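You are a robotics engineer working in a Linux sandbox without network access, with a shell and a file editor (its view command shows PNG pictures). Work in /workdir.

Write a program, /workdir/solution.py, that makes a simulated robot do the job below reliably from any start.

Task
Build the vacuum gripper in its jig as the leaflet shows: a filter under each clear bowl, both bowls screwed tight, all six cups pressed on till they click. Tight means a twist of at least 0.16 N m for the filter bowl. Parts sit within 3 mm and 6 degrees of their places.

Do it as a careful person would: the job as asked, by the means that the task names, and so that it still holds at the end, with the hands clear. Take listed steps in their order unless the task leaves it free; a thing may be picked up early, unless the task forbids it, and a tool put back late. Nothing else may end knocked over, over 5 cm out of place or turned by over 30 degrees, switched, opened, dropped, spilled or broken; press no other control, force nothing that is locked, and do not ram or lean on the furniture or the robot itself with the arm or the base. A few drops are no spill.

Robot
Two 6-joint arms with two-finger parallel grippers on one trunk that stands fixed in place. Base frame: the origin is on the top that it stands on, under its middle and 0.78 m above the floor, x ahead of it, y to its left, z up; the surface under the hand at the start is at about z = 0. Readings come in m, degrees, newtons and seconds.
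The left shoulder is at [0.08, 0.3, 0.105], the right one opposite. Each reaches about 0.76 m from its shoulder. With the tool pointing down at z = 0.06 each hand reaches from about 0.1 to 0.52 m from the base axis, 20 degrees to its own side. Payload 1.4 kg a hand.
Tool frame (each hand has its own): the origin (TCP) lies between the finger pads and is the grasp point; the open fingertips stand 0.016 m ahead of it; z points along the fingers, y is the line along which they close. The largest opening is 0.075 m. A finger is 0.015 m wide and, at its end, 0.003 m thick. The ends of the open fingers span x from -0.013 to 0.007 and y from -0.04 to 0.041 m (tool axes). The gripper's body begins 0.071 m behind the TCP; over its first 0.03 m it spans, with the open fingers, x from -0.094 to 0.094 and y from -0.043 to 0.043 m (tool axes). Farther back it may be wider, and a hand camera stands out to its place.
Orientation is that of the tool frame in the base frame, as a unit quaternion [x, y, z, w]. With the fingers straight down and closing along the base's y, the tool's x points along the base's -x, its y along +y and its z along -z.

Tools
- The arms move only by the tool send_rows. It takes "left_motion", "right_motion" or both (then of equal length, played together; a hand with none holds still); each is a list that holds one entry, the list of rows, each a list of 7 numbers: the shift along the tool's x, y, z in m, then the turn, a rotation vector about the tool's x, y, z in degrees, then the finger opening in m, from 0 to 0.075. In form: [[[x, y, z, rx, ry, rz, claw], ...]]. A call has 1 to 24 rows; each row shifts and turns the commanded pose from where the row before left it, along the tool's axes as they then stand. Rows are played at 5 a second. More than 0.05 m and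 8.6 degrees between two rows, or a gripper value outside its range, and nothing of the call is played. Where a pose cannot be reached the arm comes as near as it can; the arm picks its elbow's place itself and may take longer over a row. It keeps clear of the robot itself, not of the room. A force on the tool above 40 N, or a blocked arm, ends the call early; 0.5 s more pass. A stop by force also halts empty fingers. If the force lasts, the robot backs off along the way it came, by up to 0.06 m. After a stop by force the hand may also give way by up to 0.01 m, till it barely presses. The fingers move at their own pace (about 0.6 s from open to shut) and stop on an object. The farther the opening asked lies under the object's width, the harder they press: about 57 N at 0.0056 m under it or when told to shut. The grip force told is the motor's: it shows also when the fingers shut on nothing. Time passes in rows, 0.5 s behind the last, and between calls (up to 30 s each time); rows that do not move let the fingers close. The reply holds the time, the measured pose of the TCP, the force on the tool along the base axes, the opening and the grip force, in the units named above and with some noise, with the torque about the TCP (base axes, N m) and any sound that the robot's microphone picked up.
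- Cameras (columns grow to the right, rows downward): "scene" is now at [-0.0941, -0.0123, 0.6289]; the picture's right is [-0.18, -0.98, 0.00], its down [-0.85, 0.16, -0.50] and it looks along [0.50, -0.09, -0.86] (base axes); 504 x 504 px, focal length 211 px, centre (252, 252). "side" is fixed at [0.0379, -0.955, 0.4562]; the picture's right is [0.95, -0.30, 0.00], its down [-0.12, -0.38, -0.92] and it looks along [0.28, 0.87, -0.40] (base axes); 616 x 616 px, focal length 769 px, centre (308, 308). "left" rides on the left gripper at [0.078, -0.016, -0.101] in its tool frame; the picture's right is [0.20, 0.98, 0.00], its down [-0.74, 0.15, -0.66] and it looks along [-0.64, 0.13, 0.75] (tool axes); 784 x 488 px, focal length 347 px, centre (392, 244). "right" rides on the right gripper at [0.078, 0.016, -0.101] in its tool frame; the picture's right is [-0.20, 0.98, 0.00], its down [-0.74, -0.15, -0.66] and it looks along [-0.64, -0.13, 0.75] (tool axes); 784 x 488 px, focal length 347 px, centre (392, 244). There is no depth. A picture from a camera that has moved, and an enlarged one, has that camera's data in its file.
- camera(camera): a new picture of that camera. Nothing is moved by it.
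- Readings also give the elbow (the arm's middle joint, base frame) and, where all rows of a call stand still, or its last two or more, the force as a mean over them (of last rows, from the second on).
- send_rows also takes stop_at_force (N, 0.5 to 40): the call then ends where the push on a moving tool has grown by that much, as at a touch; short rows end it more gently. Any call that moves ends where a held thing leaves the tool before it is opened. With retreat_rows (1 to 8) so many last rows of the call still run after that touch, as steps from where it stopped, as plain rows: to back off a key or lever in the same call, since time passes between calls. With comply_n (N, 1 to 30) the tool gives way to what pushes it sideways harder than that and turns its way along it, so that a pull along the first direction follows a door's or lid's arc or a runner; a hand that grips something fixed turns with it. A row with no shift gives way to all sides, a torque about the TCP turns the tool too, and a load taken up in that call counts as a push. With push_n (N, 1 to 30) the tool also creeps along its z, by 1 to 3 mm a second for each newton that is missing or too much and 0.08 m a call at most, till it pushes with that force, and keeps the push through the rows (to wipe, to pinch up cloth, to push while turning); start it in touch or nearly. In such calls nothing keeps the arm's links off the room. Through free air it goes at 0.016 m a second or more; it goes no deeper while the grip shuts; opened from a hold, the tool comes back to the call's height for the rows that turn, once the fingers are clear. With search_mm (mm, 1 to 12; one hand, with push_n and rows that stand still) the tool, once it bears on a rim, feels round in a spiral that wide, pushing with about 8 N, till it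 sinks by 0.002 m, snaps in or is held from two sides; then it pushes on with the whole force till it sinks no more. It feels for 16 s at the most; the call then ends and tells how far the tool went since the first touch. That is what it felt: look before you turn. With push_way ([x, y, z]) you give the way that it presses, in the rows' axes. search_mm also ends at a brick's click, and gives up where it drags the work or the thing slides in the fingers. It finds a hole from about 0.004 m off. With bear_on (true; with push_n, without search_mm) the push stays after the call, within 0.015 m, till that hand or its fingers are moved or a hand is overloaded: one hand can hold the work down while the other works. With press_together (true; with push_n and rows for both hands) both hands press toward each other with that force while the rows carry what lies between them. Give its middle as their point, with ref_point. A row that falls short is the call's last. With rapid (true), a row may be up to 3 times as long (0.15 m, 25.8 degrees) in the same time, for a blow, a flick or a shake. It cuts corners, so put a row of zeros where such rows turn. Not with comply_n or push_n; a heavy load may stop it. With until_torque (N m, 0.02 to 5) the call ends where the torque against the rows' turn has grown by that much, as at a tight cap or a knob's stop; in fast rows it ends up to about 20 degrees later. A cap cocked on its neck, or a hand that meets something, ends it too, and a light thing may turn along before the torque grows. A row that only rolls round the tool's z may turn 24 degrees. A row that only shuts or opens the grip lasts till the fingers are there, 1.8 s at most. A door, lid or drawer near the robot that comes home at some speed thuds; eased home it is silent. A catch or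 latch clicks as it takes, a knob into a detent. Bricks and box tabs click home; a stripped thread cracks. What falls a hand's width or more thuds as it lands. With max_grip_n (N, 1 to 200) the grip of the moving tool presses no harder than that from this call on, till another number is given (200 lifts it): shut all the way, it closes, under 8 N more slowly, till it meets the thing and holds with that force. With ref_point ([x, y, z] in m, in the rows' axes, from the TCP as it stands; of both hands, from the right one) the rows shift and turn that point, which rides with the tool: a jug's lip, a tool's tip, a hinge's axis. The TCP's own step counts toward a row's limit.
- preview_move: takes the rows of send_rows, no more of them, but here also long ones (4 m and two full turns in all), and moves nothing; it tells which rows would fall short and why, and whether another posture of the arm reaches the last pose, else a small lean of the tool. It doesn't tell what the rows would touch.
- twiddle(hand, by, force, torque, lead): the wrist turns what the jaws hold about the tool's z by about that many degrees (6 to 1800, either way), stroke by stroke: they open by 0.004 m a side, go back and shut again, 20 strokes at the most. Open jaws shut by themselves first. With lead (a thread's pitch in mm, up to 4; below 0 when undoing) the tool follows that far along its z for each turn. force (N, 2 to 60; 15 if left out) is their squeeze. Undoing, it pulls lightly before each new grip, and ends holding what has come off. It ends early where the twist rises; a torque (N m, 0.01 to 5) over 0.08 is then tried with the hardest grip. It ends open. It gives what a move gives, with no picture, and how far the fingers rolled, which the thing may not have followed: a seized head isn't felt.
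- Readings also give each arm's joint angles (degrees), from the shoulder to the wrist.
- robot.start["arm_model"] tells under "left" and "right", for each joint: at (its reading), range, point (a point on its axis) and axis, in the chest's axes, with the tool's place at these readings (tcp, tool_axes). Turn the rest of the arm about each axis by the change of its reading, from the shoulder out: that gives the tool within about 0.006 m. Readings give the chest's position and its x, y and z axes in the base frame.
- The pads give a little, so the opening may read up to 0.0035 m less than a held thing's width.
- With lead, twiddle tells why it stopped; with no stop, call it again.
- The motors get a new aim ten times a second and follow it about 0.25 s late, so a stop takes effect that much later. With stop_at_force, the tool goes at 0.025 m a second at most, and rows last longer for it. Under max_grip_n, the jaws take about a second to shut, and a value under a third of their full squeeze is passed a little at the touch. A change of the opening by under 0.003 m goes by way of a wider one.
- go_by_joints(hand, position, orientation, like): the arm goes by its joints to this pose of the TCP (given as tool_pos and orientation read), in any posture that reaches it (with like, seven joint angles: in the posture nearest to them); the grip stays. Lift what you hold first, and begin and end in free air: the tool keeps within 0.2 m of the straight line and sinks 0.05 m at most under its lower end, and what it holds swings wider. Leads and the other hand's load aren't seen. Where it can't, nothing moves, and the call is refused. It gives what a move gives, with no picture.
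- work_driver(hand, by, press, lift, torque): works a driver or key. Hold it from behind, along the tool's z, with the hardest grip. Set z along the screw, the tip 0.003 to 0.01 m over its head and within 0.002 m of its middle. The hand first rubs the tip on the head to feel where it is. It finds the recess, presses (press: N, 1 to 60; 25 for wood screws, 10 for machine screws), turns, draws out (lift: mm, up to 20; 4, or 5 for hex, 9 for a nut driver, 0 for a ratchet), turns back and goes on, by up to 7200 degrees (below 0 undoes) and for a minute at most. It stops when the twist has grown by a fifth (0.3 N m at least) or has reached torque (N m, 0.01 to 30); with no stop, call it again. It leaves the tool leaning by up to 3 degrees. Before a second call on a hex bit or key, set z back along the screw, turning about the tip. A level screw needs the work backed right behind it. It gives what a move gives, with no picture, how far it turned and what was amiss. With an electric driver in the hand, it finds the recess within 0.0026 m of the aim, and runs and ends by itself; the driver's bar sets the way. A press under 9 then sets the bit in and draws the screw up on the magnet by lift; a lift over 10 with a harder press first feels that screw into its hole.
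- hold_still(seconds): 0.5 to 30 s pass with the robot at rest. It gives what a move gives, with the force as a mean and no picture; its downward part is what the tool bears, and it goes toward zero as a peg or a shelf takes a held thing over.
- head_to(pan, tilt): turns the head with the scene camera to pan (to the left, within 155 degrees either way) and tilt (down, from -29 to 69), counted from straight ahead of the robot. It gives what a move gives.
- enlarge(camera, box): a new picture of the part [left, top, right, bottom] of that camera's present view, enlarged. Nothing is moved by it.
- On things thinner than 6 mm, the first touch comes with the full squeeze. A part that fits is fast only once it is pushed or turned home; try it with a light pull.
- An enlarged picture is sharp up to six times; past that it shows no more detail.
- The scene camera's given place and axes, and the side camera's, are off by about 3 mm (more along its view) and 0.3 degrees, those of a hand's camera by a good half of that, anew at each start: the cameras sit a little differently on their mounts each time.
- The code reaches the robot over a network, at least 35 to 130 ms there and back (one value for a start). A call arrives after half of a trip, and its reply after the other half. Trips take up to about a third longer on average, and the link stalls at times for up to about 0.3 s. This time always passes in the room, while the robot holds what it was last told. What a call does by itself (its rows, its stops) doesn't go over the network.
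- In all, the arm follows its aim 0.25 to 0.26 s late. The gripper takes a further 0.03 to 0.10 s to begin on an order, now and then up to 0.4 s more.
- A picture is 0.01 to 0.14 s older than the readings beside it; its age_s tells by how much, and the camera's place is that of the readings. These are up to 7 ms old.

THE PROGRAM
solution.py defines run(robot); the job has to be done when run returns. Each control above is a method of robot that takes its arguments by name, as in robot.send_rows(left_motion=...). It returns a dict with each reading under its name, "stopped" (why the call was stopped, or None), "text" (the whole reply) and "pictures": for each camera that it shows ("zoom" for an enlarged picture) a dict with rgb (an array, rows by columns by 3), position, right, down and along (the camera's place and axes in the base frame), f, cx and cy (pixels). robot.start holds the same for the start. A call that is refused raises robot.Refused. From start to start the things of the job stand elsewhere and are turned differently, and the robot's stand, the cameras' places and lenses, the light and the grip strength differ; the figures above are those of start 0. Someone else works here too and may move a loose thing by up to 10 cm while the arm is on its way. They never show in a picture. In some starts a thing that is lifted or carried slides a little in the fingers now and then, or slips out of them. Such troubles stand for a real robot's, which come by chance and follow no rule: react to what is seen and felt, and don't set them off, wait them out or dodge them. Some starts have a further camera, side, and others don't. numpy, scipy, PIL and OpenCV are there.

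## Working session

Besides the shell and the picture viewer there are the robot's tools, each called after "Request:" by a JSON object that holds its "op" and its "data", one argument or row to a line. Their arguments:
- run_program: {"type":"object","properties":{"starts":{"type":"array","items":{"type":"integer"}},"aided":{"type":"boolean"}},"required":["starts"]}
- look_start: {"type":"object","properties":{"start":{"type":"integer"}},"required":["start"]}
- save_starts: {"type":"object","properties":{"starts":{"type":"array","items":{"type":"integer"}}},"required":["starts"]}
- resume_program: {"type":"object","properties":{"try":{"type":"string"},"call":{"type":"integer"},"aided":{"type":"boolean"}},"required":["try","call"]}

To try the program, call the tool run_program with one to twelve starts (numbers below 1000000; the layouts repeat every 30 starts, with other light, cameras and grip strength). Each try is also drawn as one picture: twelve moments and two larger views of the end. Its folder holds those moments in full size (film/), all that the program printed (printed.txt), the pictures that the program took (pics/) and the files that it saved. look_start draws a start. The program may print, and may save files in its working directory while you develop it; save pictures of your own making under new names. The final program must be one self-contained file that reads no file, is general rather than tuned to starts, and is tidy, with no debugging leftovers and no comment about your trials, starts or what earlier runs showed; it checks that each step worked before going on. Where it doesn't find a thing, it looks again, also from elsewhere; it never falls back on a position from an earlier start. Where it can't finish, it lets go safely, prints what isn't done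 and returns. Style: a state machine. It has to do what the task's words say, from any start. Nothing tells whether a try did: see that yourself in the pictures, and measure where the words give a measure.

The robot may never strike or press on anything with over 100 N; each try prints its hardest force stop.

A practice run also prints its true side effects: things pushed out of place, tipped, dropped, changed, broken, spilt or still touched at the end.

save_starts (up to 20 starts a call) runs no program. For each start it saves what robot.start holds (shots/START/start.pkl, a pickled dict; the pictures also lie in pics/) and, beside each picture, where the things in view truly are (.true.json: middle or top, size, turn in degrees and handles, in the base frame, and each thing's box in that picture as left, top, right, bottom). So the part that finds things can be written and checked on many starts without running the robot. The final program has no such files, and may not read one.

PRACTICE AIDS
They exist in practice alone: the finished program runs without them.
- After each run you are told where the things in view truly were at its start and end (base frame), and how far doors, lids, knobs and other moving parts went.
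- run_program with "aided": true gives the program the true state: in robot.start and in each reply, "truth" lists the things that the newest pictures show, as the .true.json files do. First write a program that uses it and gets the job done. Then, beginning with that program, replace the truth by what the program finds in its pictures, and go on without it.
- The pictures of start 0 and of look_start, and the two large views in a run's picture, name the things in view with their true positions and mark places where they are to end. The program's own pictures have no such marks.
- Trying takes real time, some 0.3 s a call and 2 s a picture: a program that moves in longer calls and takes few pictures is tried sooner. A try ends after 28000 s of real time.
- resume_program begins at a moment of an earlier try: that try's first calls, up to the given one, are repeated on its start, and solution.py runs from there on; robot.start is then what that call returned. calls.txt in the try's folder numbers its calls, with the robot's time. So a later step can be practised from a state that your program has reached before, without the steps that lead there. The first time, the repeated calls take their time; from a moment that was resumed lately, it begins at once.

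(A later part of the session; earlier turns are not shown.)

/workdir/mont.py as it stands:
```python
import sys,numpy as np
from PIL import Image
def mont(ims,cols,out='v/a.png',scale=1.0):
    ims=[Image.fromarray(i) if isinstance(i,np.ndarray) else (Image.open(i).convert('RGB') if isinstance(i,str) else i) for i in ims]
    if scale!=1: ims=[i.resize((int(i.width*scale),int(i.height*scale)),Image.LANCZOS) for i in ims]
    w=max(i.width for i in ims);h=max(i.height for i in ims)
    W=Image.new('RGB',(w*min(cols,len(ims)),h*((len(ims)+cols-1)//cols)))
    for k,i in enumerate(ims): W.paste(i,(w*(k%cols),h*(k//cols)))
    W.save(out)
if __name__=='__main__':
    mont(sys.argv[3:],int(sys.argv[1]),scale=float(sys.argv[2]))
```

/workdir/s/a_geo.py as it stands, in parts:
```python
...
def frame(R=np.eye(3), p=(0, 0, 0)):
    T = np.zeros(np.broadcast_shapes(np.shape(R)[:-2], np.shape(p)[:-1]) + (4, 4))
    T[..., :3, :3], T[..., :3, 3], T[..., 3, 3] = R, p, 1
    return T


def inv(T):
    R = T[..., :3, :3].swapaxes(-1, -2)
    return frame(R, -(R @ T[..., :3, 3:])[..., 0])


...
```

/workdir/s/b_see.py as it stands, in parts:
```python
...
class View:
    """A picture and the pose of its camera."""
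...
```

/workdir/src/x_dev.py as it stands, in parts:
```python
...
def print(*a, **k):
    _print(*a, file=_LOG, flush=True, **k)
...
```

```bash
cd /workdir; cat s/c_link.py s/d_find.py dv.py; cat /tmp/t.py
```

```text
# ---------------------------------------------------------------- the arm's geometry

JOINTS = [0, 1, 3, 4, 5, 6]


class Linkage:
    """An arm's geometry, as it is read and as it truly is; the second is learnt from pictures."""

    def __init__(self, model, chest):
        self.home = np.array(model['at'])[JOINTS] * DEG
        self.limits = np.array(model['range'])[JOINTS] * DEG
        self.points = carry(chest, np.array(model['point'])[JOINTS])
        self.axes = unit(np.array(model['axis'])[JOINTS] @ chest[:3, :3].T)
        self.tool = chest @ frame(turn(turn_of(np.array(model['tool_axes']).T)), model['tcp'])
        self.pivots = np.vstack([self.points, self.tool[:3, 3]])
        self.twists = np.zeros((6, 4, 4))
        self.twists[:, :3, :3] = cross(np.eye(3), self.axes[:, None])
        self.twists[:, :3, 3] = cross(self.points, self.axes)
        self.flaws = np.zeros((7, 6))
        self.bends = np.tile(np.eye(4), (7, 1, 1))
        self.doubt = np.diag(np.tile([2.5 * MM] * 3 + [0.4 * DEG] * 3, 7) ** 2)
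        self.doubt[:3, :3] = np.eye(3) * (6 * MM) ** 2
        for j, axis in enumerate(self.axes):
            self.doubt[6 * j + 3:6 * j + 6, 6 * j + 3:6 * j + 6] += np.outer(axis, axis) * (2.5 * DEG) ** 2

    def links(self, q, true=True):
        """How each link has moved from where the model puts it."""
        T, links = np.eye(4), np.empty(q.shape[:-1] + (7, 4, 4))
        for j in range(7):
            links[..., j, :, :] = T = T @ self.bends[j] if true else T
            if j < 6:
                a, twist = (q[..., j] - self.home[j])[..., None, None], self.twists[j]
                T = T @ (np.eye(4) + np.sin(a) * twist + (1 - np.cos(a)) * (twist @ twist))
        return links

    def pose(self, q, true=True):
        return self.links(q, true)[..., 6, :, :] @ self.tool

    def places(self, links):
        return (links[..., :3, :3] @ self.pivots[..., None])[..., 0] + links[..., :3, 3]

    def jacobian(self, q, true=True):
        links = self.links(q, true)
        axes, places = (links[..., :6, :3, :3] @ self.axes[..., None])[..., 0], self.places(links)
        J = np.concatenate([cross(axes, places[..., 6:, :] - places[..., :6, :]), axes], -1).swapaxes(-1, -2)
        return links[..., 6, :, :] @ self.tool, J

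    def solve(self, goals, seed=None, spare=3 * DEG):
        """Joint angles for each goal, and whether they reach it with that much travel to spare."""
        shape, goals = goals.shape[:-2], goals.reshape(-1, 4, 4)
        q = np.broadcast_to(self.home if seed is None else seed, shape + (6,)).reshape(-1, 6).copy()
        if seed is None:
            bearing = goals[:, :2, 3] - self.points[0, :2]
            q[:, 0] = np.arctan2(bearing[:, 1], bearing[:, 0])
        weight = np.array([1, 1, 1, 0.2, 0.2, 0.2])
        left, busy = np.full(len(q), np.inf), np.arange(len(q))
        for step in range(30):
            T, J = self.jacobian(q[busy])
            miss, J = gap(T, goals[busy]) * weight, J * weight[:, None]
            going = (norm(miss) > 2e-5) & ((step < 6) | (norm(miss) < 0.9 * left[busy]))
            left[busy] = norm(miss)
            busy, miss, J = busy[going], miss[going], J[going]
            if not len(busy):
                break
            dq = (J.swapaxes(1, 2) @ np.linalg.solve(J @ J.swapaxes(1, 2) + 1e-5 * np.eye(6), miss[..., None]))[..., 0]
            dq *= np.minimum(1, 0.5 / np.abs(dq).max(1))[:, None]
            q[busy] = np.clip(q[busy] + dq, self.limits[:, 0] + spare, self.limits[:, 1] - spare)
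        return q.reshape(shape + (6,)), (left < 1e-4).reshape(shape)

    def learn(self, q, seen, noise):
        """One Kalman step from a measured tool pose; noise is its 6 x 6 covariance."""
        before = self.flaws.ravel().copy()
        for _ in range(3):
            links = self.links(q)
            places = self.places(links)
            H = np.zeros((6, 42))
            for j, R in enumerate(links[:, :3, :3]):
                H[:3, 6 * j:6 * j + 3] = H[3:, 6 * j + 3:6 * j + 6] = R
                H[:3, 6 * j + 3:6 * j + 6] = cross(R.T, places[6] - places[j]).T
            gain = self.doubt @ H.T @ np.linalg.inv(H @ self.doubt @ H.T + noise)
            miss = gap(links[6] @ self.tool, seen) + H @ (self.flaws.ravel() - before)
            self.flaws = (before + gain @ miss).reshape(7, 6)
            R = turn(self.flaws[:, 3:])
            self.bends = frame(R, self.pivots - (R @ self.pivots[..., None])[..., 0] + self.flaws[:, :3])
        self.doubt = self.doubt - gain @ H @ self.doubt


# ---------------------------------------------------------------- finding parts

@dataclass(eq=False)
class Part:
    kind: Kind
    pose: np.ndarray
    score: float = 1.0

    @property
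    def centre(self):
        return carry(self.pose, self.kind.middle)

    @property
    def axis(self):
        return self.pose[:3, 2]


def posed(kind, centre, axis):
    return frame(swing(UP, axis), centre - axis * kind.height / 2)


def rest_height(kind, axis):
    """How high the part's middle lies over what it rests on."""
    corners = np.vstack([piece.corners for piece in kind.pieces])
    rim = np.unique(np.c_[norm(corners[:, :2]), corners[:, 2] - kind.height / 2].round(5), axis=0)
    return (norm(axis[..., :2])[..., None] * rim[:, 0] - axis[..., 2:] * rim[:, 1]).max(-1)


def rest_axes(kind, headings):
    """The ways a part can rest: upright, on its head, or on its side."""
    lying = direction(np.arange(headings) * 2 * np.pi / headings, kind.lean)
    return np.vstack([UP, lying[:headings // 2]] if kind is FILTER else [UP, -UP, lying])


@cache
def silhouettes(kind, count=48):
    """Edge points about the part's middle, with their tangents, as seen from each 5 degrees off its axis."""
    camera = View(dict(rgb=np.zeros((360, 360, 3)), right=[1, 0, 0], down=[0, 1, 0], along=UP, position=[0, 0, 0], f=1000, cx=180, cy=180))
    table = []
    for slant in np.arange(37) * 5 * DEG:
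        R = turn([0, slant - np.pi, 0])
        line = outline(kind.pieces, camera, inv(frame(R, kind.middle - 0.2 * R[:, 2])))
        picks = np.linspace(0, len(line.points) - 1, count).astype(int)
        table.append([line.points[picks] - kind.middle, line.tangents[picks]])
    return np.array(table, np.float32)


class Scanner:
    """Rates how well a picture shows parts at many poses at once."""
    WAYS, SPREADS = 12, np.array([0, 1, 2, 4, 7, 11, 16, 24])

    def __init__(self, view):
        self.view = view
        self.hidden = np.zeros(view.size[::-1], np.uint8)
        self.tints = {colour: tint(view.rgb, colour) for colour in ('blue', 'red', 'brass')}
        light = np.log(cv2.GaussianBlur(view.rgb, (0, 0), 0.6) + 25)
        gx, gy = cv2.Sobel(light, -1, 1, 0) / 8, cv2.Sobel(light, -1, 0, 1) / 8
        double = (gx * gx - gy * gy).mean(2), (2 * gx * gy).mean(2)
        power, way = np.hypot(*double), np.arctan2(*double[::-1])
        crest = np.sqrt(power / (cv2.dilate(power, np.ones((5, 5))) + 1e-9))
        self.strength = power / (power + 0.025 ** 2) * crest
        ways = [(255 * self.strength * np.maximum(np.cos(way - 2 * np.pi * i / self.WAYS), 0) ** 3).astype(np.uint8) for i in range(self.WAYS)]
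        self.edges = np.array([[cv2.dilate(one, cv2.getStructuringElement(cv2.MORPH_ELLIPSE, (2 * r + 1,) * 2)) for one in ways] for r in self.SPREADS])

    def at(self, image, uv):
        uv = np.clip(uv + 0.5, 0, self.view.size - 1).astype(int)
        return image[uv[..., 1], uv[..., 0]]

    def hue(self, kind, uv):
        if kind.colour in self.tints:
            return self.at(self.tints[kind.colour], uv)
        return 1 - np.max([self.at(image, uv) for image in self.tints.values()], 0)

    def rate(self, kind, centres, axes, tolerance):
        view = self.view
        c = carry(inv(view.pose), centres).astype(np.float32)
        a = (axes @ view.pose[:3, :3]).astype(np.float32)
        aside = unit(cross(c, a) + np.float32(1e-9))
        basis = np.stack([cross(aside, a), aside, a], 1)
        shape = silhouettes(kind)[np.round(angle(a, -c) / (5 * DEG)).astype(int)] @ basis[:, None]
        points, tangents = shape[:, 0] + c[:, None], shape[:, 1]
        along = tangents[..., :2] * points[..., 2:] - points[..., :2] * tangents[..., 2:]
        way = np.round(np.arctan2(along[..., 0], -along[..., 1]) * self.WAYS / np.pi).astype(int) % self.WAYS
        level = np.abs(self.SPREADS - tolerance * view.f / np.maximum(c[:, 2:], 0.02)).argmin(1)
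        uv, inner = view.pixels(points), view.pixels(0.75 * shape[:, 0, ::3] + c[:, None])
        x, y = np.moveaxis(np.clip(uv + 0.5, 0, view.size - 1).astype(int), -1, 0)
        edges = np.where(view.shows(uv) & (self.hidden[y, x] == 0), self.edges[level[:, None], way, y, x] / 255, 0.25).mean(1)
        hue = np.where(self.at(self.hidden, inner) == 0, self.hue(kind, inner), 0.6).mean(1)
        return edges * np.minimum(hue / 0.75, 1)

    def refine(self, kind, centres, axes, shift, tilt, floor=None, tries=48):
        """Improves each guess by ever finer random steps. With a floor, the parts stay resting on it."""
        rows = np.arange(len(centres))
        for scale in (1, 0.7, 0.5, 0.35, 0.25, 0.15):
            steps = RANDOM.normal(size=(2, len(rows), tries, 3)) * scale
            steps[:, :, 0] = 0
            c = (centres[:, None] + steps[0] * shift).reshape(-1, 3)
            a = unit(axes[:, None] + cross(steps[1] * tilt, axes[:, None])).reshape(-1, 3)
            if floor is not None:
                c[:, 2] = np.repeat(floor, tries) + rest_height(kind, a)
            scores = self.rate(kind, c, a, 0.8 * scale * np.max(shift)).reshape(-1, tries)
            best = rows * tries + scores.argmax(1)
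            centres, axes = c[best], a[best]
        return centres, axes, self.rate(kind, centres, axes, 0.6 * MM)

    def guesses(self, kind, spots, keep=30):
        """The likeliest resting poses of that kind over these points of the floor."""
        uv = self.view.project(spots + UP * kind.radius)
        busy = cv2.dilate(cv2.blur(self.strength, (9, 9)), np.ones((25, 25)))
        spots = spots[self.view.shows(uv) & (self.hue(kind, uv) > 0.3) & (self.at(busy, uv) > 0.12)]
        found = []
        for axis in rest_axes(kind, 16) if len(spots) else []:
            centres = spots + UP * rest_height(kind, axis)
            scores = self.rate(kind, centres, np.tile(axis, (len(spots), 1)), 3 * MM)
            for _ in range(keep if abs(axis[2]) > 0.5 else keep // 4):
                i = scores.argmax()
                if scores[i] > 0.4:
                    found.append(np.r_[centres[i], axis, spots[i, 2]])
                scores[norm(centres - centres[i]) < 0.012] = 0
        if not found:
            return []
        found = np.array(found)
        centres, axes, scores = self.refine(kind, found[:, :3], found[:, 3:6], 2.5 * MM, [1 * DEG, 1 * DEG, 8 * DEG], found[:, 6], 24)
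        return [Part(kind, posed(kind, c, a), s) for c, a, s in zip(centres, axes, scores) if s > SURE]

    def rate_part(self, part):
        return self.rate(part.kind, part.centre[None], part.axis[None], 0.6 * MM)[0]

    def parts(self, spots):
        """The parts that rest on these points of the floor; each hides what lies behind it."""
        found = []
        for part in sorted((part for kind in KINDS for part in self.guesses(kind, spots)), key=lambda part: -part.score):
            part.score = self.rate_part(part)
            if part.score > SURE and all(norm(part.centre - other.centre) > 0.7 * (part.kind.radius + other.kind.radius) for other in found):
                found.append(part)
                self.view.cover(part.kind.pieces, part.pose, self.hidden)
        return found
import pickle,time,json,glob,os,sys
for f in sorted(glob.glob('/workdir/s/[a-y]_*.py')): exec(compile(open(f).read(),f,'exec'))
from mont import mont
from PIL import Image
np.set_printoptions(precision=2,suppress=True,linewidth=200)
def dec(p): return {**p,'rgb':cv2.imdecode(p['rgb'],-1)}
def draw(v,pieces,pose,im=None,col=None,colour=None):
    if im is None: im=(255*(v.rgb/255)**0.7).astype(np.uint8)
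    o=outline(pieces,v,inv(v.pose)@pose)
    if not len(o.uv): return im
    off,w=nearest_edges(v,o,2,colour)
    for uv,g in zip(np.round(o.uv).astype(int),(w>0)&(np.abs(off)<1)): im[uv[1]:uv[1]+2,uv[0]:uv[0]+2]=col or((0,255,0) if g else (255,0,255))
    return im
def truth(s):
    T={}
    for f in glob.glob(f'/workdir/shots/{s%30}/pics/*.true.json'):
        for t in json.load(open(f))['things']: T[(t['name'],tuple(t['centre']))]=t
    return list(T.values())
def man_at(s):
    c=[t for t in truth(s) if t['name']=='gripper leaflet'][0]['centre']
    return np.array([0.265 if c[0]<0.52 else 0.315,round((c[1]-0.205+0.02)/0.05)*0.05-0.02,0])
NAME={'large bellows cup':LARGE,'small bellows cup':SMALL,'filter bowl':BOWL,'filter':FILTER}
exec(open('/workdir/dv.py').read())
SURE=0.33
ims=[]
for s in (4,15,21):
    M=man_at(s);TR=[t for t in truth(s) if t['name'] in NAME]
    for p in pickle.load(open(f'runs/006_start{s}/log.pkl','rb'))['tiles'][1:]:
        t0=time.time();v=View(dec(p));sc=Scanner(v);v.cover(MANIFOLD,frame(p=M),sc.hidden)
        g=grid(np.arange(.12,.62,.005),np.arange(-.7,.45,.005));d=np.abs(g-M[:2])
        z=np.where((d<PLATE[:2]).all(1),PLATE[2],np.where((d<BOARD[:2]).all(1),BOARD[2],0));sp=np.c_[g,z]
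        sp=sp[~((g[:,0]>M[0]+.138)&(np.abs(g[:,1]-M[1]-.205)<.22))]
        t1=time.time();ps=sc.parts(sp);im=None;out=[]
        for q in ps:
            e=min([(norm(q.centre-t['centre']),t['tilt']) for t in TR if NAME[t['name']] is q.kind])
            out.append(f"{q.kind.name[0]} {q.score:.2f} {'ok' if e[0]<.012 else 'FALSE'} {e[0]*1000:.0f} {angle(q.axis,UP)/DEG:.0f}")
            im=draw(v,q.kind.pieces,q.pose,im)
        print(s,'%.1f %.1f'%(t1-t0,time.time()-t1),out);ims.append(im if im is not None else v.rgb.astype(np.uint8))
mont(ims,4,scale=.9)
```

```bash
cd /workdir; cat src/x_dev.py src/e10.py; cat mont.py
```

```text
import pickle, os
from PIL import Image
np.set_printoptions(precision=2, suppress=True, linewidth=200)
_LOG = open('log.txt', 'a') if 'runs' in os.getcwd() else None
_print = print
def print(*a, **k):
    _print(*a, file=_LOG, flush=True, **k)
rotv, vec, pose, Rot = turn, turn_of, frame, Rotation
G2=dict(px=36,py=108,sy=54,z0=39.1,z1=45,z2=68,z3=73,z4=78,z5=83,hr=8.52,hr2=8.5,tr=5.4,Ln=3.7,Lb=4.2,Lt=2.95,Sn=2.4,Sb=3.0,St=1.7,br=11.25,bz=48.4,sr=3.4,sz=62)
SH = dict(L=cup({'rn': 9.04, 'zn': 11.3, 'rn2': 8.3, 'z1': 15.62, 'rf': 16.43, 't': 0.4, 'z2': 19.61, 'ri': 11.32, 'z3': 24.15, 'z4': 28.51, 'h': 34.0, 'tl': 0.6, 'rl': 17.82}, 'blue'),
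 S=cup({'rn': 7.01, 'zn': 11.31, 'rn2': 7.7, 'z1': 15.7, 'rf': 11.51, 't': 0.4, 'z2': 20.22, 'ri': 8.71, 'z3': 24.36, 'z4': 27.97, 'h': 34.0, 'tl': 0.6, 'rl': 12.38}, 'red'),
 B=bowl({'rc': 16.29, 'zc': 11.4, 'rb': 15.44, 'zb': 40.84, 'h': 44.0, 'rt': 12.83}), F=filt({'r': 9.0, 'h': 28.0, 'c': 0.65, 'rh': 4.3}))
MAN = manifold(G2)
HT = dict(L=0.034, S=0.034, B=0.044, F=0.028)
def snap(ps, v, T, rng_px):
    o=outline(ps,v,T)
    img=v.img;gx=cv2.Sobel(img,-1,1,0);gy=cv2.Sobel(img,-1,0,1)
    S=np.arange(-rng_px,rng_px+1,max(1.5,rng_px/30));du=np.stack(np.meshgrid(S,S),-1).reshape(-1,1,2)
    q=(o['uv'][None]+du).astype(np.float32)
    a=cv2.remap(gx,q[...,0],q[...,1],1);b=cv2.remap(gy,q[...,0],q[...,1],1)
    e=np.linalg.norm(a*o['n'][None,:,:1]+b*o['n'][None,:,1:],axis=2);e=e/(e+60)
    d=du[e.mean(1).argmax(),0];T=T.copy();T[:2,3]+=d*T[2,3]/v.f
    return T
class Arm:
    def __init__(s, robot, h, start=None):
        s.robot, s.h = robot, h
        st = start or robot.start
        s.k = Linkage(st['arm_model'][h], frame(None, [0, 0, 0.105]))
        s.note(st); s.cmd = s.read.copy(); s.grip = OPEN
        s.X = frame((inv(s.read) @ View(st['pictures'][h]).T)[:3, :3], [0.0776, 0.016 if h == 'right' else -0.016, -0.1008])
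        s.local = np.eye(4); s.log = []; s.n = 0
    def note(s, r):
        h = s.h; s.r = r
        s.read = frame(Rot.from_quat(r[h + '_orientation']).as_matrix(), r[h + '_tool_pos'])
        q = np.array(r[h + '_joint angles'])[JOINTS] * DEG
        T, J = s.k.jacobian(q, False); w = np.array([1 / 0.00008] * 3 + [1 / 0.001] * 3)
        A = np.vstack([J * w[:, None], np.eye(6) / 0.0006])
        s.q = q + np.linalg.lstsq(A, np.r_[gap(T, s.read) * w, np.zeros(6)], rcond=None)[0]
        s.read = s.k.pose(s.q, False)
        s.F = np.array(r.get(h + '_mean force', r[h + '_wrist_force'])); s.Mo = np.array(r[h + '_moment']); s.w = r[h + '_gripper_width']; s.gf = r[h + '_gripper_force']
    @property
    def T(s): return s.k.pose(s.q) @ s.local
    def toread(s, G):
        q = s.k.solve(G @ inv(s.local), s.q)
        if q is None: raise RuntimeError('unreachable')
        return s.k.pose(q, False)
    def send(s, goals, step=0.03, ang=7, still=0, **kw):
        rows = []
        for B in goals:
            A = s.cmd; d = B[:3, 3] - A[:3, 3]; w = vec(A[:3, :3].T @ B[:3, :3])
            n = int(max(1, np.ceil(norm(d) / step - 1e-6), np.ceil(norm(w) / DEG / ang - 1e-6))); R = A[:3, :3]
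            for i in range(n):
                rows.append([float(x) for x in (*(R.T @ d / n), *(w / DEG / n), s.grip)]); R = R @ rotv(w / n)
            s.cmd = B.copy()
        rows += [[0, 0, 0, 0, 0, 0, float(s.grip)]] * still
        while rows:
            r = s.robot.send_rows(**{s.h + '_motion': [rows[:24]]}, **kw); rows = rows[24:]; s.note(r)
            extra = [l for l in r['text'].split('\n') if not l.startswith(('left_', 'right_', 'time_s', 'chest', 'head', 'right joints', 'left joints'))]
            if extra or r['stopped']: print('   !!', r['time_s'], r['stopped'], extra)
            if r['stopped']: s.cmd = s.read.copy(); break
    def gbj(s, G):
        G = s.toread(G)
        s.note(s.robot.go_by_joints(hand=s.h, position=[float(x) for x in G[:3, 3]], orientation=[float(x) for x in Rot.from_matrix(G[:3, :3]).as_quat()])); s.cmd = G
    def go(s, G, tol=None, n=12, **kw):
        Gr = s.toread(G)
        if tol is None: return s.send([Gr], **kw)
        for i in range(n):
            e = gap(s.read, Gr)
            if norm(e[:3]) < tol and norm(e[3:]) < 0.7 * DEG: break
            s.send([frame(rotv(e[3:]) @ s.cmd[:3, :3], s.cmd[:3, 3] + e[:3])] if i or norm(e[:3]) < 0.03 else [Gr], **kw)
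        return i
    def fingers(s, w, n=1, **kw):
        s.grip = w; s.send([], still=n, **kw)
    def shot(s, around=None, size=None, tag='', **info):
        if around is None: r = s.robot.camera(camera=s.h); box = None
        else:
            C = carry(inv(s.X), around); c = 346.7 * C[:2] / C[2] + [392, 244]; hh = max(41, 346.7 * size / C[2]); hw = hh * 784 / 488
            c = np.clip(c, [hw, hh], [784 - hw, 488 - hh]); box = [int(a) for a in (c[0] - hw, c[1] - hh, c[0] + hw, c[1] + hh)]
            r = s.robot.enlarge(camera=s.h, box=box)
        p = list(r['pictures'].values())[0]; v = View(p)
        s.log.append(dict(tag=tag, pic={**p, 'rgb': cv2.imencode('.png', p['rgb'])[1]}, q=s.q.copy(), w=s.w, T=s.T, **info))
        return v
    def dump(s, v, o, name):
        s.n += 1; Image.fromarray(draw(v, o, 1)).save(f'd_{s.h[0]}{s.n:03d}_{name}.png')
    def sight(s, M, wide=False, learn=True):
        v = s.shot(tag='man'); T = inv(s.T @ s.X) @ M
        if wide: T = seek(MAN, v, T, carry(inv(s.X), np.zeros(3)), (0.007, 0.05))
        T, o = fit(MAN, v, T, use=['brass'])
        if o is None or o['good'].sum() < 80: print('no sight'); return
        seen = M @ inv(T) @ inv(s.X); e = gap(s.T, seen)
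        s.log[-1].update(seen=seen, H=o['H'], good=o['good'].sum())
        if learn: s.k.learn(s.q, seen, np.diag([0.0005] * 3 + [0.0025] * 3) ** 2)
        s.local = inv(s.k.pose(s.q)) @ seen
        return e * np.r_[[1000] * 3, [1 / DEG] * 3], o['good'].sum()
    def part(s, kind, P, rng=0.008, sig=(0.01, 0.02), tag='part'):
        """P: part in tool frame"""
        v = s.shot(carry(P, [0, 0, HT[kind] / 2]), 0.035 + rng, tag=tag, kind=kind); T = inv(s.X) @ P
        T = snap(SH[kind], v, T, rng * v.f / T[2, 3])
        C = frame(None, [0, 0, HT[kind] / 2])
        T, o = fit(SH[kind], v, T, (12, 10, 8, 6, 4, 3, 2, 2), sig=sig)
        s.dump(v, o, tag + kind); s.log[-1].update(fit=T)
        return s.X @ T, o['good'].mean()
def tilt(P): return (P[:2, 2] / DEG).round(1)

def things(r):
    tr = r['truth']; return tr['things'] if isinstance(tr, dict) else tr
NAME = dict(L='large bellows cup', S='small bellows cup', B='filter bowl', F='filter')
WID = dict(L=0.0357, S=0.0248, B=0.0309, F=0.018)
GZ = dict(L=0.028, S=0.028, B=0.031, F=0.024)
def calibrate(a, M):
    sg = 1 if a.h == 'left' else -1
    for dx, dy, z, yaw, pit in ((-0.05, 0.1, 0.15, 35, 15), (-0.12, 0.05, 0.14, 10, 10), (0, 0.15, 0.13, 85, 5), (-0.03, 0.04, 0.125, 50, 10)):
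        a.local = np.eye(4); a.gbj(frame(attitude(-sg * yaw * DEG, pit * DEG), M[:3, 3] + [dx, sg * dy, z])); print('cal', a.sight(M, True))
def pick(a, kind, p, yaw, pitch=0, force=None, gz=None):
    a.local = np.eye(4)
    P = frame(None, p); R = attitude(yaw * DEG, pitch * DEG); gz = gz or GZ[kind]
    G = frame(R, P[:3, 3] + [0, 0, gz] + R[:, 0] * 0.003)
    a.grip = min(OPEN, WID[kind] + 0.03)
    a.go(shifted(G, [0, 0, 0.05])); a.go(shifted(G, [0, 0, 0.032]), 0.002)
    Pt, q = a.part(kind, inv(a.T) @ P); P2 = a.T @ Pt
    print('seen', kind, (P2[:3, 3] - P[:3, 3]) * 1000, tilt(P2), q)
    G = shifted(G, P2[:3, 3] - P[:3, 3]); P = frame(None, P2[:3, 3])
    a.go(shifted(G, [0, 0, 0.012]), 0.001); n = a.go(G, 0.0007)
    Pt, q = a.part(kind, inv(a.T) @ P, 0.003); P2 = a.T @ Pt
    print('pre', n, (P2[:3, 3] - P[:3, 3]) * 1000, tilt(P2), q, 'in tool', carry(Pt, [0, 0, gz]) * 1000)
    a.fingers(0.0, 3, **({'max_grip_n': force} if force else {})); a.fingers(0.0, 3)
    print('grip', a.w, a.gf, a.F)
    a.go(shifted(G, [0, 0, 0.02]), step=0.01)
    Pt, q = a.part(kind, Pt, 0.003, sig=(0.01, 0.1), tag='held'); print('held', carry(Pt, [0, 0, gz]) * 1000, tilt(a.T @ Pt), q)
    a.go(shifted(G, [0, 0, 0.05]))
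    return Pt
def over(a, kind, Pt, M, seat, z, yaw):
    """hand pose that holds the part upright over the seat"""
    R = swing(attitude(yaw * DEG) @ Pt[:3, 2], UP) @ attitude(yaw * DEG)
    return frame(R, carry(M, [*seat, z]) - R @ Pt[:3, 3])
def where(a, Pt, M, seat):
    P = inv(M) @ a.T @ Pt
    return f'{(P[:3, 3] - [*seat, 0]) * 1000} tilt {tilt(P)}'
def approach(a, kind, Pt, M, seat, z, yaw):
    G = over(a, kind, Pt, M, seat, max(z + 0.008, 0.092), yaw); a.go(G, 0.002)
    print('sight', a.sight(M))
    Pt, q = a.part(kind, Pt, 0.003, sig=(0.01, 0.1), tag='held'); print('held', carry(Pt, [0, 0, GZ[kind]]) * 1000, tilt(a.T @ Pt), q)
    n = a.go(over(a, kind, Pt, M, seat, z + 0.003, yaw), 0.0006); print('sight', n, a.sight(M), where(a, Pt, M, seat))
    n = a.go(over(a, kind, Pt, M, seat, z + 0.002, yaw), 0.0006); print(n, where(a, Pt, M, seat), a.F)
    return Pt
def sink(a, Pt, M, seat, n, step=0.0015, fmax=25):
    F0 = a.F.copy()
    for i in range(n):
        P = inv(M) @ a.T @ Pt; e = np.array([*seat, 0]) - P[:3, 3]; e[2] = -step; e[:2] *= 0.6
        a.send([shifted(a.cmd, e)], still=2); print(f'  {a.r["time_s"]}', where(a, Pt, M, seat), 'F', a.F, 'lag', (a.cmd[:3, 3] - a.read[:3, 3]) * 1000, a.w)
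        if a.F[2] - F0[2] > fmax: break
def leave(a, kind):
    a.fingers(WID[kind] + 0.02, 3); a.cmd = a.read.copy() if False else a.cmd
    a.go(shifted(a.T, [0, 0, 0.035]), step=0.015); a.shot(tag='left')
import pickle
def run(robot):
    st = robot.start; out = []
    for h, sg in (('left', 1), ('right', -1)):
        k = Linkage(st['arm_model'][h], frame(p=st['chest position']))
        for q in (np.r_[st[h + '_joint angles'][0], 10, 65, 75, 90, 0], [sg * 120, 15, 65, 70, 90, 0]):
            G = k.pose(np.array(q) * DEG)
            robot.go_by_joints(hand=h, position=G[:3, 3].tolist(), orientation=Rotation.from_matrix(G[:3, :3]).as_quat().tolist())
    robot.head_to(pan=-12, tilt=55)
    p = robot.camera(camera='scene')['pictures']['scene']; out.append(p); v = View(p)
    for x, y, r in [(0.36, y, 0.2) for y in (0.3, 0.03, -0.24, -0.51)]:
        C = carry(inv(v.pose), np.array([x, y, 0.02])); c = v.pixels(C); h = max(v.f * r / C[2], 42)
        out.append(robot.enlarge(camera='scene', box=[int(a) for a in (*(c - h), *(c + h))])['pictures']['zoom'])
    pickle.dump([{**p, 'rgb': cv2.imencode('.png', p['rgb'])[1]} for p in out], open('tiles.pkl', 'wb'))
import sys,numpy as np
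from PIL import Image
def mont(ims,cols,out='v/a.png',scale=1.0):
    ims=[Image.fromarray(i) if isinstance(i,np.ndarray) else (Image.open(i).convert('RGB') if isinstance(i,str) else i) for i in ims]
    if scale!=1: ims=[i.resize((int(i.width*scale),int(i.height*scale)),Image.LANCZOS) for i in ims]
    w=max(i.width for i in ims);h=max(i.height for i in ims)
    W=Image.new('RGB',(w*min(cols,len(ims)),h*((len(ims)+cols-1)//cols)))
    for k,i in enumerate(ims): W.paste(i,(w*(k%cols),h*(k//cols)))
    W.save(out)
if __name__=='__main__':
    mont(sys.argv[3:],int(sys.argv[1]),scale=float(sys.argv[2]))
```

View /workdir/start0/pics/000_scene.png

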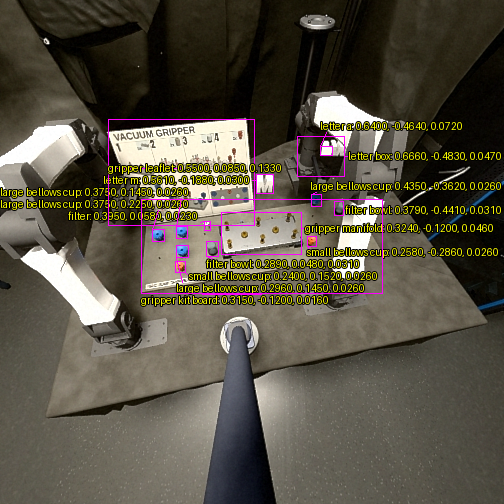

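View /workdir/v/a.png

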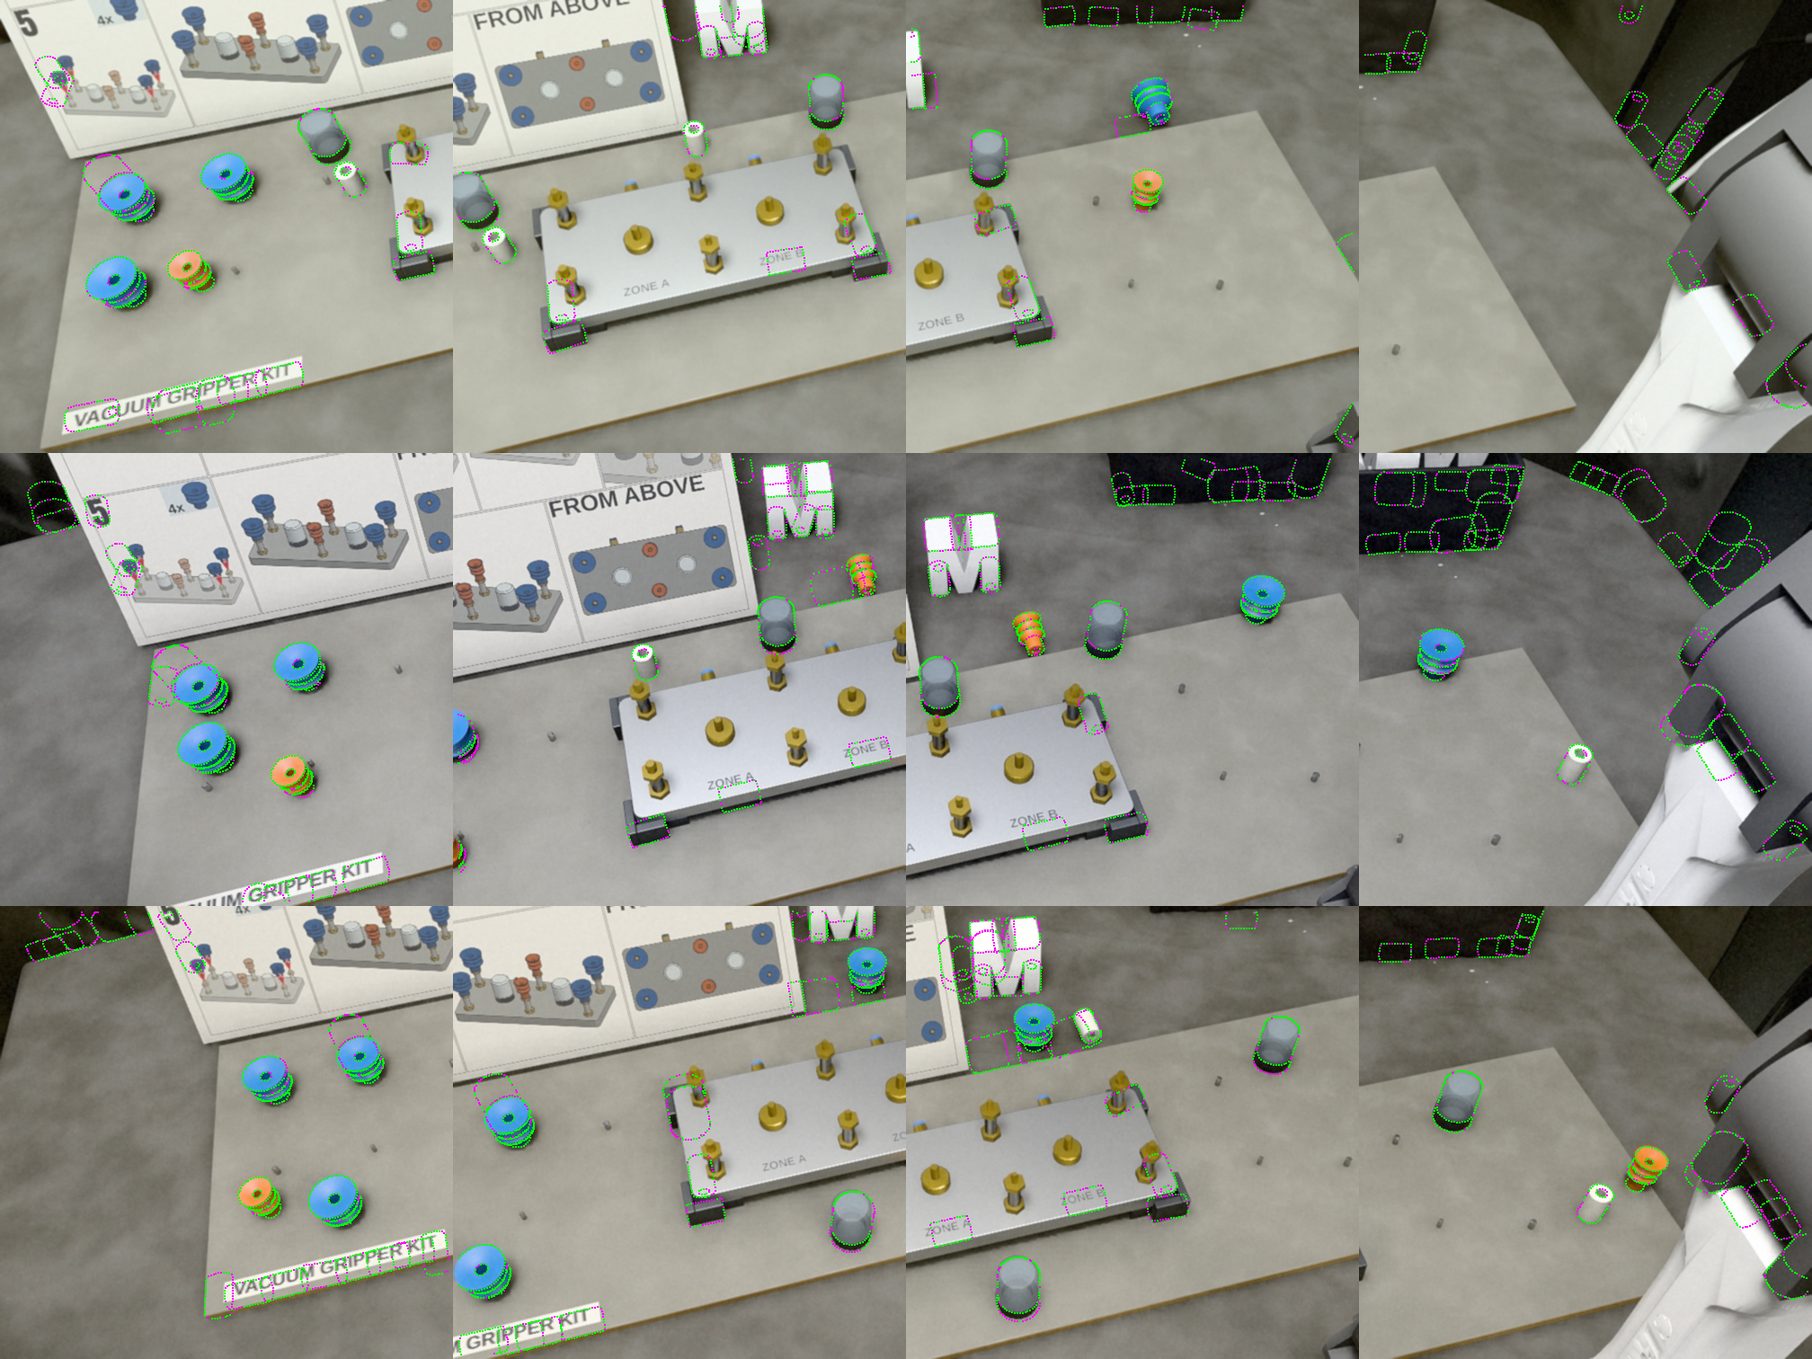

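```bash
cd /workdir; ls shots | tr '\n' ' '; ls shots/3/pics runs/013_start35 runs/012_start28/pics | head -40; cat > /tmp/t1.py <<'E'
exec(open('/workdir/dv.py').read())
ims=[]
for s in (1,2,5,8,11,14,17,20,23,26,27,29):
    st=pickle.load(open(f'shots/{s}/start.pkl','rb'));ims.append((255*(st['pictures']['scene']['rgb']/255)**0.7).astype(np.uint8))
    if s<9:
      for h in('left','right'):
        T=frame(Rotation.from_quat(st[h+'_orientation']).as_matrix(),st[h+'_tool_pos']);print(s,h,(inv(T)@View(st['pictures'][h]).pose)[:3,3]*1000, st['pictures'][h]['f'])
print(st['arm_model']['left'])
mont(ims,4,scale=.75)
E
python /tmp/t1.py
```

```text
0 1 10 11 12 13 14 15 16 17 18 19 2 20 21 22 23 24 25 26 27 28 29 3 4 5 6 7 8 9 runs/012_start28/pics:
594_right.json
594_right.png
595_zoom.json
595_zoom.png
598_right.json
598_right.png
599_zoom.json
599_zoom.png
601_right.json
601_right.png
602_zoom.json
602_zoom.png
604_right.json
604_right.png
605_zoom.json
605_zoom.png
607_right.json
607_right.png
608_zoom.json
608_zoom.png
610_right.json
610_right.png
611_zoom.json
611_zoom.png
613_right.json
613_right.png
614_zoom.json
614_zoom.png
616_right.json
616_right.png
617_zoom.json
617_zoom.png

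runs/013_start35:
calls.txt
film
film.png
pics
printed.txt
1 left [  77.47  -17.76 -101.17] 346.7
1 right [  77.28   16.46 -100.33] 346.7
2 left [  76.91  -18.41 -100.83] 346.7
2 right [  77.5    16.42 -100.17] 346.7
5 left [  76.45  -15.36 -100.95] 346.7
5 right [  78.11   16.31 -100.63] 346.7
8 left [  76.37  -15.46 -101.03] 346.7
8 right [  77.96   16.43 -100.71] 346.7
{'at': [0.5, 25.34, 0.0, 74.97, 81.48, 89.71, 0.52], 'range': [[-148.0, 173.0], [-88.0, 118.0], [0.0, 0.0], [2.0, 175.0], [-88.0, 88.0], [2.0, 178.0], [-118.0, 118.0]], 'point': [[0.06, 0.3, -0.0409], [0.08, 0.2998, 0.0], [0.08, 0.2998, 0.0], [0.193, 0.2988, 0.2386], [0.4448, 0.2966, 0.2538], [0.4819, 0.2963, 0.1786], [0.4414, 0.2965, 0.1446]], 'axis': [[0.0, 0.0, -1.0], [0.0087, 1.0, 0.0], [0.0, 0.0, 0.0], [0.0087, 1.0, 0.0], [0.0087, 1.0, 0.0], [0.9995, -0.0087, -0.0312], [0.0312, 0.0048, 0.9995]], 'slides': [False, False, False, False, False, False, False], 'tcp': [0.3933, 0.2959, 0.015], 'tool_axes': [[-0.9995, -0.0005, 0.0312], [-0.0006, 1.0, -0.0048], [-0.0312, -0.0048, -0.9995]]}
```

View /workdir/v/a.png

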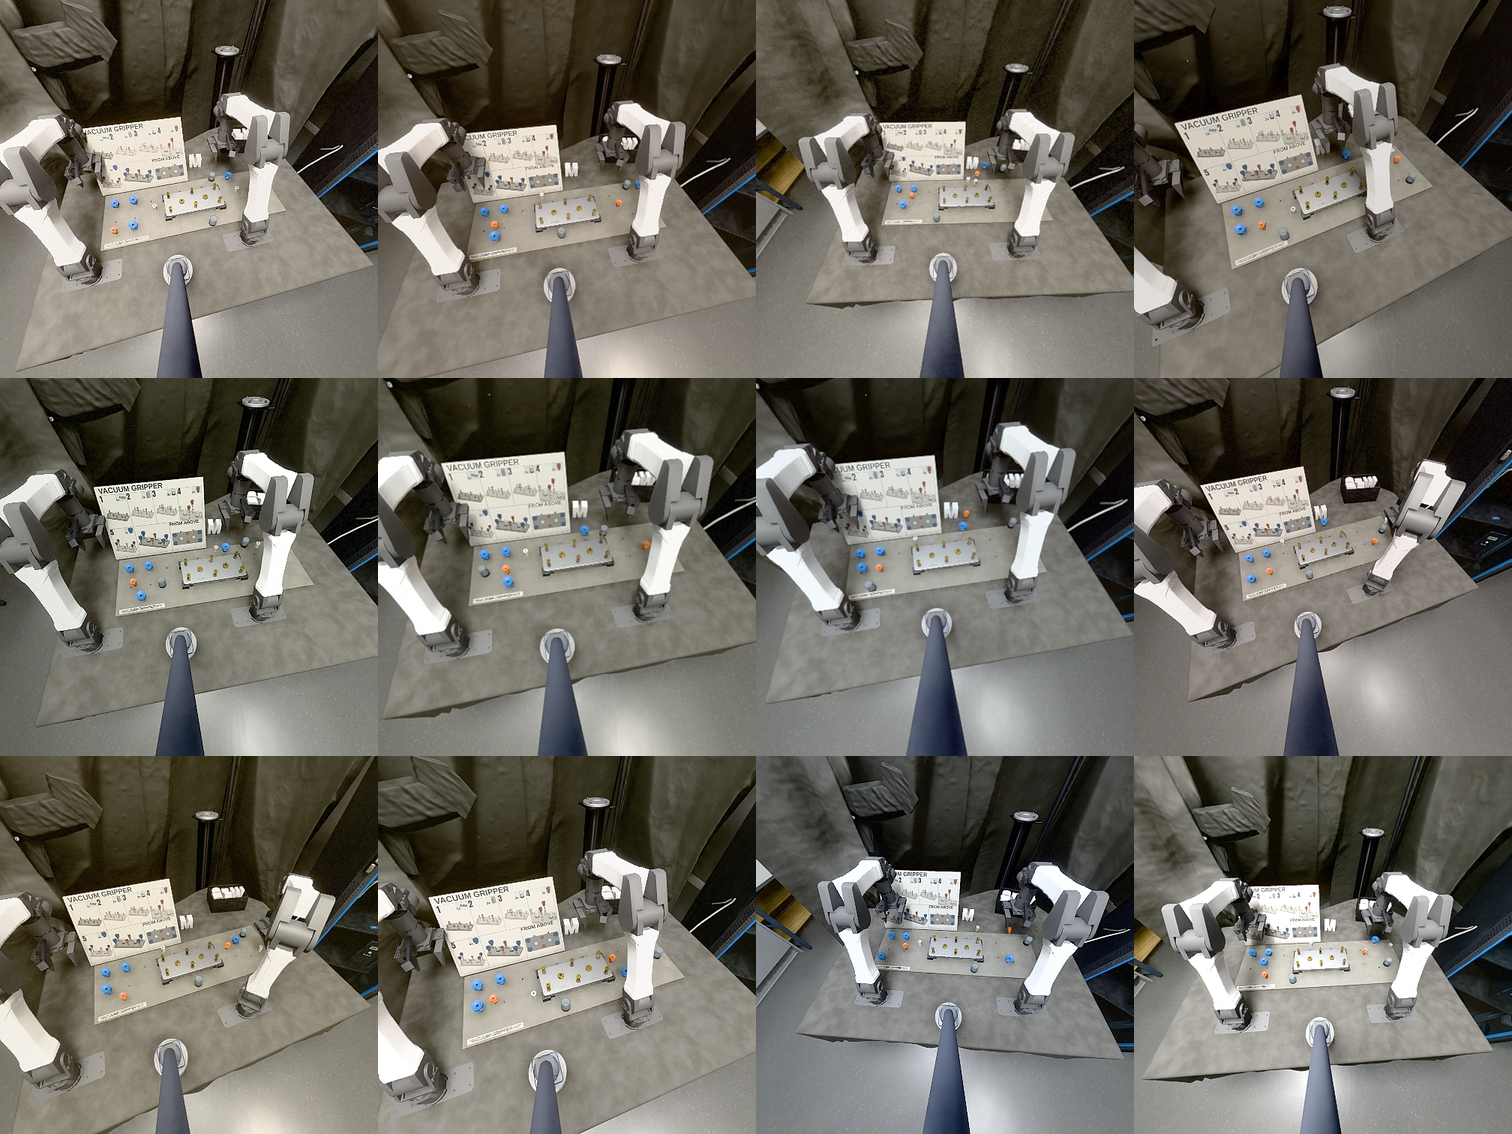

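```bash
cd /workdir; cat > /tmp/t1.py <<'E'
exec(open('/workdir/dv.py').read())
st=pickle.load(open(f'shots/3/start.pkl','rb'))
print(st['arm_model']['right']); print(st['text'][-600:] if 'text' in st else st.keys())
E
python /tmp/t1.py; sed -n 1,200p src/vis0.py | grep -n "def seek" -A28; cat runs/012_start28/pics/594_right.json; tail -3 runs/012_start28/calls.txt | cut -c1-300
```

```text
{'at': [0.44, 26.23, 0.0, 73.48, 81.81, 89.62, 0.48], 'range': [[-148.0, 173.0], [-88.0, 118.0], [0.0, 0.0], [2.0, 175.0], [-88.0, 88.0], [2.0, 178.0], [-118.0, 118.0]], 'point': [[0.06, -0.3, -0.0409], [0.08, -0.2998, 0.0], [0.08, -0.2998, 0.0], [0.1967, -0.2989, 0.2368], [0.4483, -0.297, 0.2546], [0.4858, -0.2967, 0.1796], [0.4454, -0.2968, 0.1454]], 'axis': [[0.0, 0.0, 1.0], [-0.0077, 1.0, 0.0], [0.0, 0.0, 0.0], [-0.0077, 1.0, 0.0], [-0.0077, 1.0, 0.0], [-0.9996, -0.0077, 0.0267], [-0.0268, 0.0064, -0.9996]], 'slides': [False, False, False, False, False, False, False], 'tcp': [0.3979, -0.2959, 0.0156], 'tool_axes': [[-0.9996, 0.0007, 0.0268], [0.0008, 1.0, 0.0064], [-0.0268, 0.0064, -0.9996]]}
t: [0.0, 0.01, 0.01]
left_gripper_width: 0.0751
left_gripper_force: 0.0
left_joint angles: [0.4, 25.3, 0.0, 75.9, 79.7, 89.8, 0.6]
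left_elbow: [0.193, 0.299, 0.344]
right_tool_pos: [0.3979, -0.2959, 0.1206]
right_orientation: [0.0, 1.0, 0.003, -0.013]
right_wrist_force: [0.1, 0.3, -0.1]
right_moment: [0.0, -0.03, -0.01]
right_gripper_width: 0.0751
right_gripper_force: 0.1
right_joint angles: [0.4, 26.2, 0.0, 73.5, 81.8, 89.6, 0.5]
right_elbow: [0.1971, -0.2989, 0.342]
chest position: [0.0, 0.0, 0.1051]
chest axes: [[1.0, 0.0, 0.0], [0.0, 1.0, 0.0], [0.0, 0.0, 1.0]]
head pan, tilt: [-4.6, 61.4]
128:def seek(pieces, view, T, pivot, sig, stuff='brass', n=3000, rng=np.random.default_rng(0)):
129-    """Random search for the pose (object in camera) that lays the pieces of that stuff on its colour."""
130-    P = np.array([p.v.mean(0) for p in pieces if p.stuff == stuff])
131-    C = carry(T, P) - pivot
132-    small = cv2.resize(tint(view.img, stuff), None, fx=0.5, fy=0.5, interpolation=cv2.INTER_AREA)
133-    size = view.f * 0.007 / np.linalg.norm(C + pivot, axis=1).min() * 0.5
134-    sig = np.repeat(sig, 3)
135-    X = rng.normal(size=(n, 6))
136-    for k, blur in enumerate((1.3, 1.0, 0.7, 0.5, 0.4, 0.3)):
137-        m = cv2.GaussianBlur(small, (0, 0), blur * size)
138-        D = X * sig
139-        Q = np.einsum('nij,pj->npi', Rot.from_rotvec(D[:, 3:]).as_matrix(), C) + pivot + D[:, None, :3]
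140-        Q[..., 2] = np.maximum(Q[..., 2], 0.01)
141-        uv = ((view.px(Q) + 0.5) * 0.5 - 0.5).astype(np.float32)
142-        sc = np.sqrt(cv2.remap(m, uv[..., 0], uv[..., 1], cv2.INTER_LINEAR) + 0.01).sum(1) - 0.03 * (X ** 2).sum(1)
143-        top = X[np.argsort(-sc)[:n // 30]]
144-        X = np.repeat(top, 30, 0) + rng.normal(size=(n, 6)) * 0.35 * 0.65 ** k
145-        X[::30] = top
146-    d = top[0] * sig; R = rotv(d[3:])
147-    return pose(R, pivot - R @ pivot + d[:3]) @ T
148-
149-def cup(g, c):
150-    return [Piece(0, 0, 0, g['rn'], g['zn'], g['rn'], c + ':0'), Piece(0, 0, g['zn'], g['rn2'], g['z1'] - g['t'], g['rf'], c + ':1'), Piece(0, 0, g['z1'] - g['t'], g['rf'], g['z1'] + g['t'], g['rf'], c + ':1'),
151-            Piece(0, 0, g['z1'] + g['t'], g['rf'], g['z2'], g['ri'], c + ':1'), Piece(0, 0, g['z2'], g['ri'], g['z3'] - g['t'], g['rf'], c + ':2'), Piece(0, 0, g['z3'] - g['t'], g['rf'], g['z3'] + g['t'], g['rf'], c + ':2'),
152-            Piece(0, 0, g['z3'] + g['t'], g['rf'], g['z4'], g['ri'], c + ':2'), Piece(0, 0, g['z4'], g['ri'], g['h'] - g['tl'], g['rl'], c + ':3'), Piece(0, 0, g['h'] - g['tl'], g['rl'], g['h'], g['rl'], c + ':4')]
153-def bowl(g):
154-    return [Piece(0, 0, 0, g['rc'], g['zc'], g['rc'], 'black'), Piece(0, 0, g['zc'], g['rb'], g['zb'], g['rb'], 'clear'), Piece(0, 0, g['zb'], g['rb'], g['h'], g['rt'], 'clear')]
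155-def filt(g):
156-    return [Piece(0, 0, 0, g['r'], g['h'] - g['c'], g['r'], 'white:0'), Piece(0, 0, g['h'] - g['c'], g['r'], g['h'], g['r'] - g['c'], 'white:1'), Piece(0, 0, g['h'], g['rh'], g['h'] + 0.01, g['rh'], 'hole')]
{"position": [0.1914, -0.1211, 0.2232], "right": [-0.4826, 0.8752, 0.0343], "down": [0.5738, 0.2865, 0.7672], "along": [0.6616, 0.39, -0.6404], "f": 346.7, "cx": 392.0, "cy": 244.0, "age_s": 0.029}559 577.2 s go_by_joints
560 577.3 s camera
561 577.5 s enlarge
```

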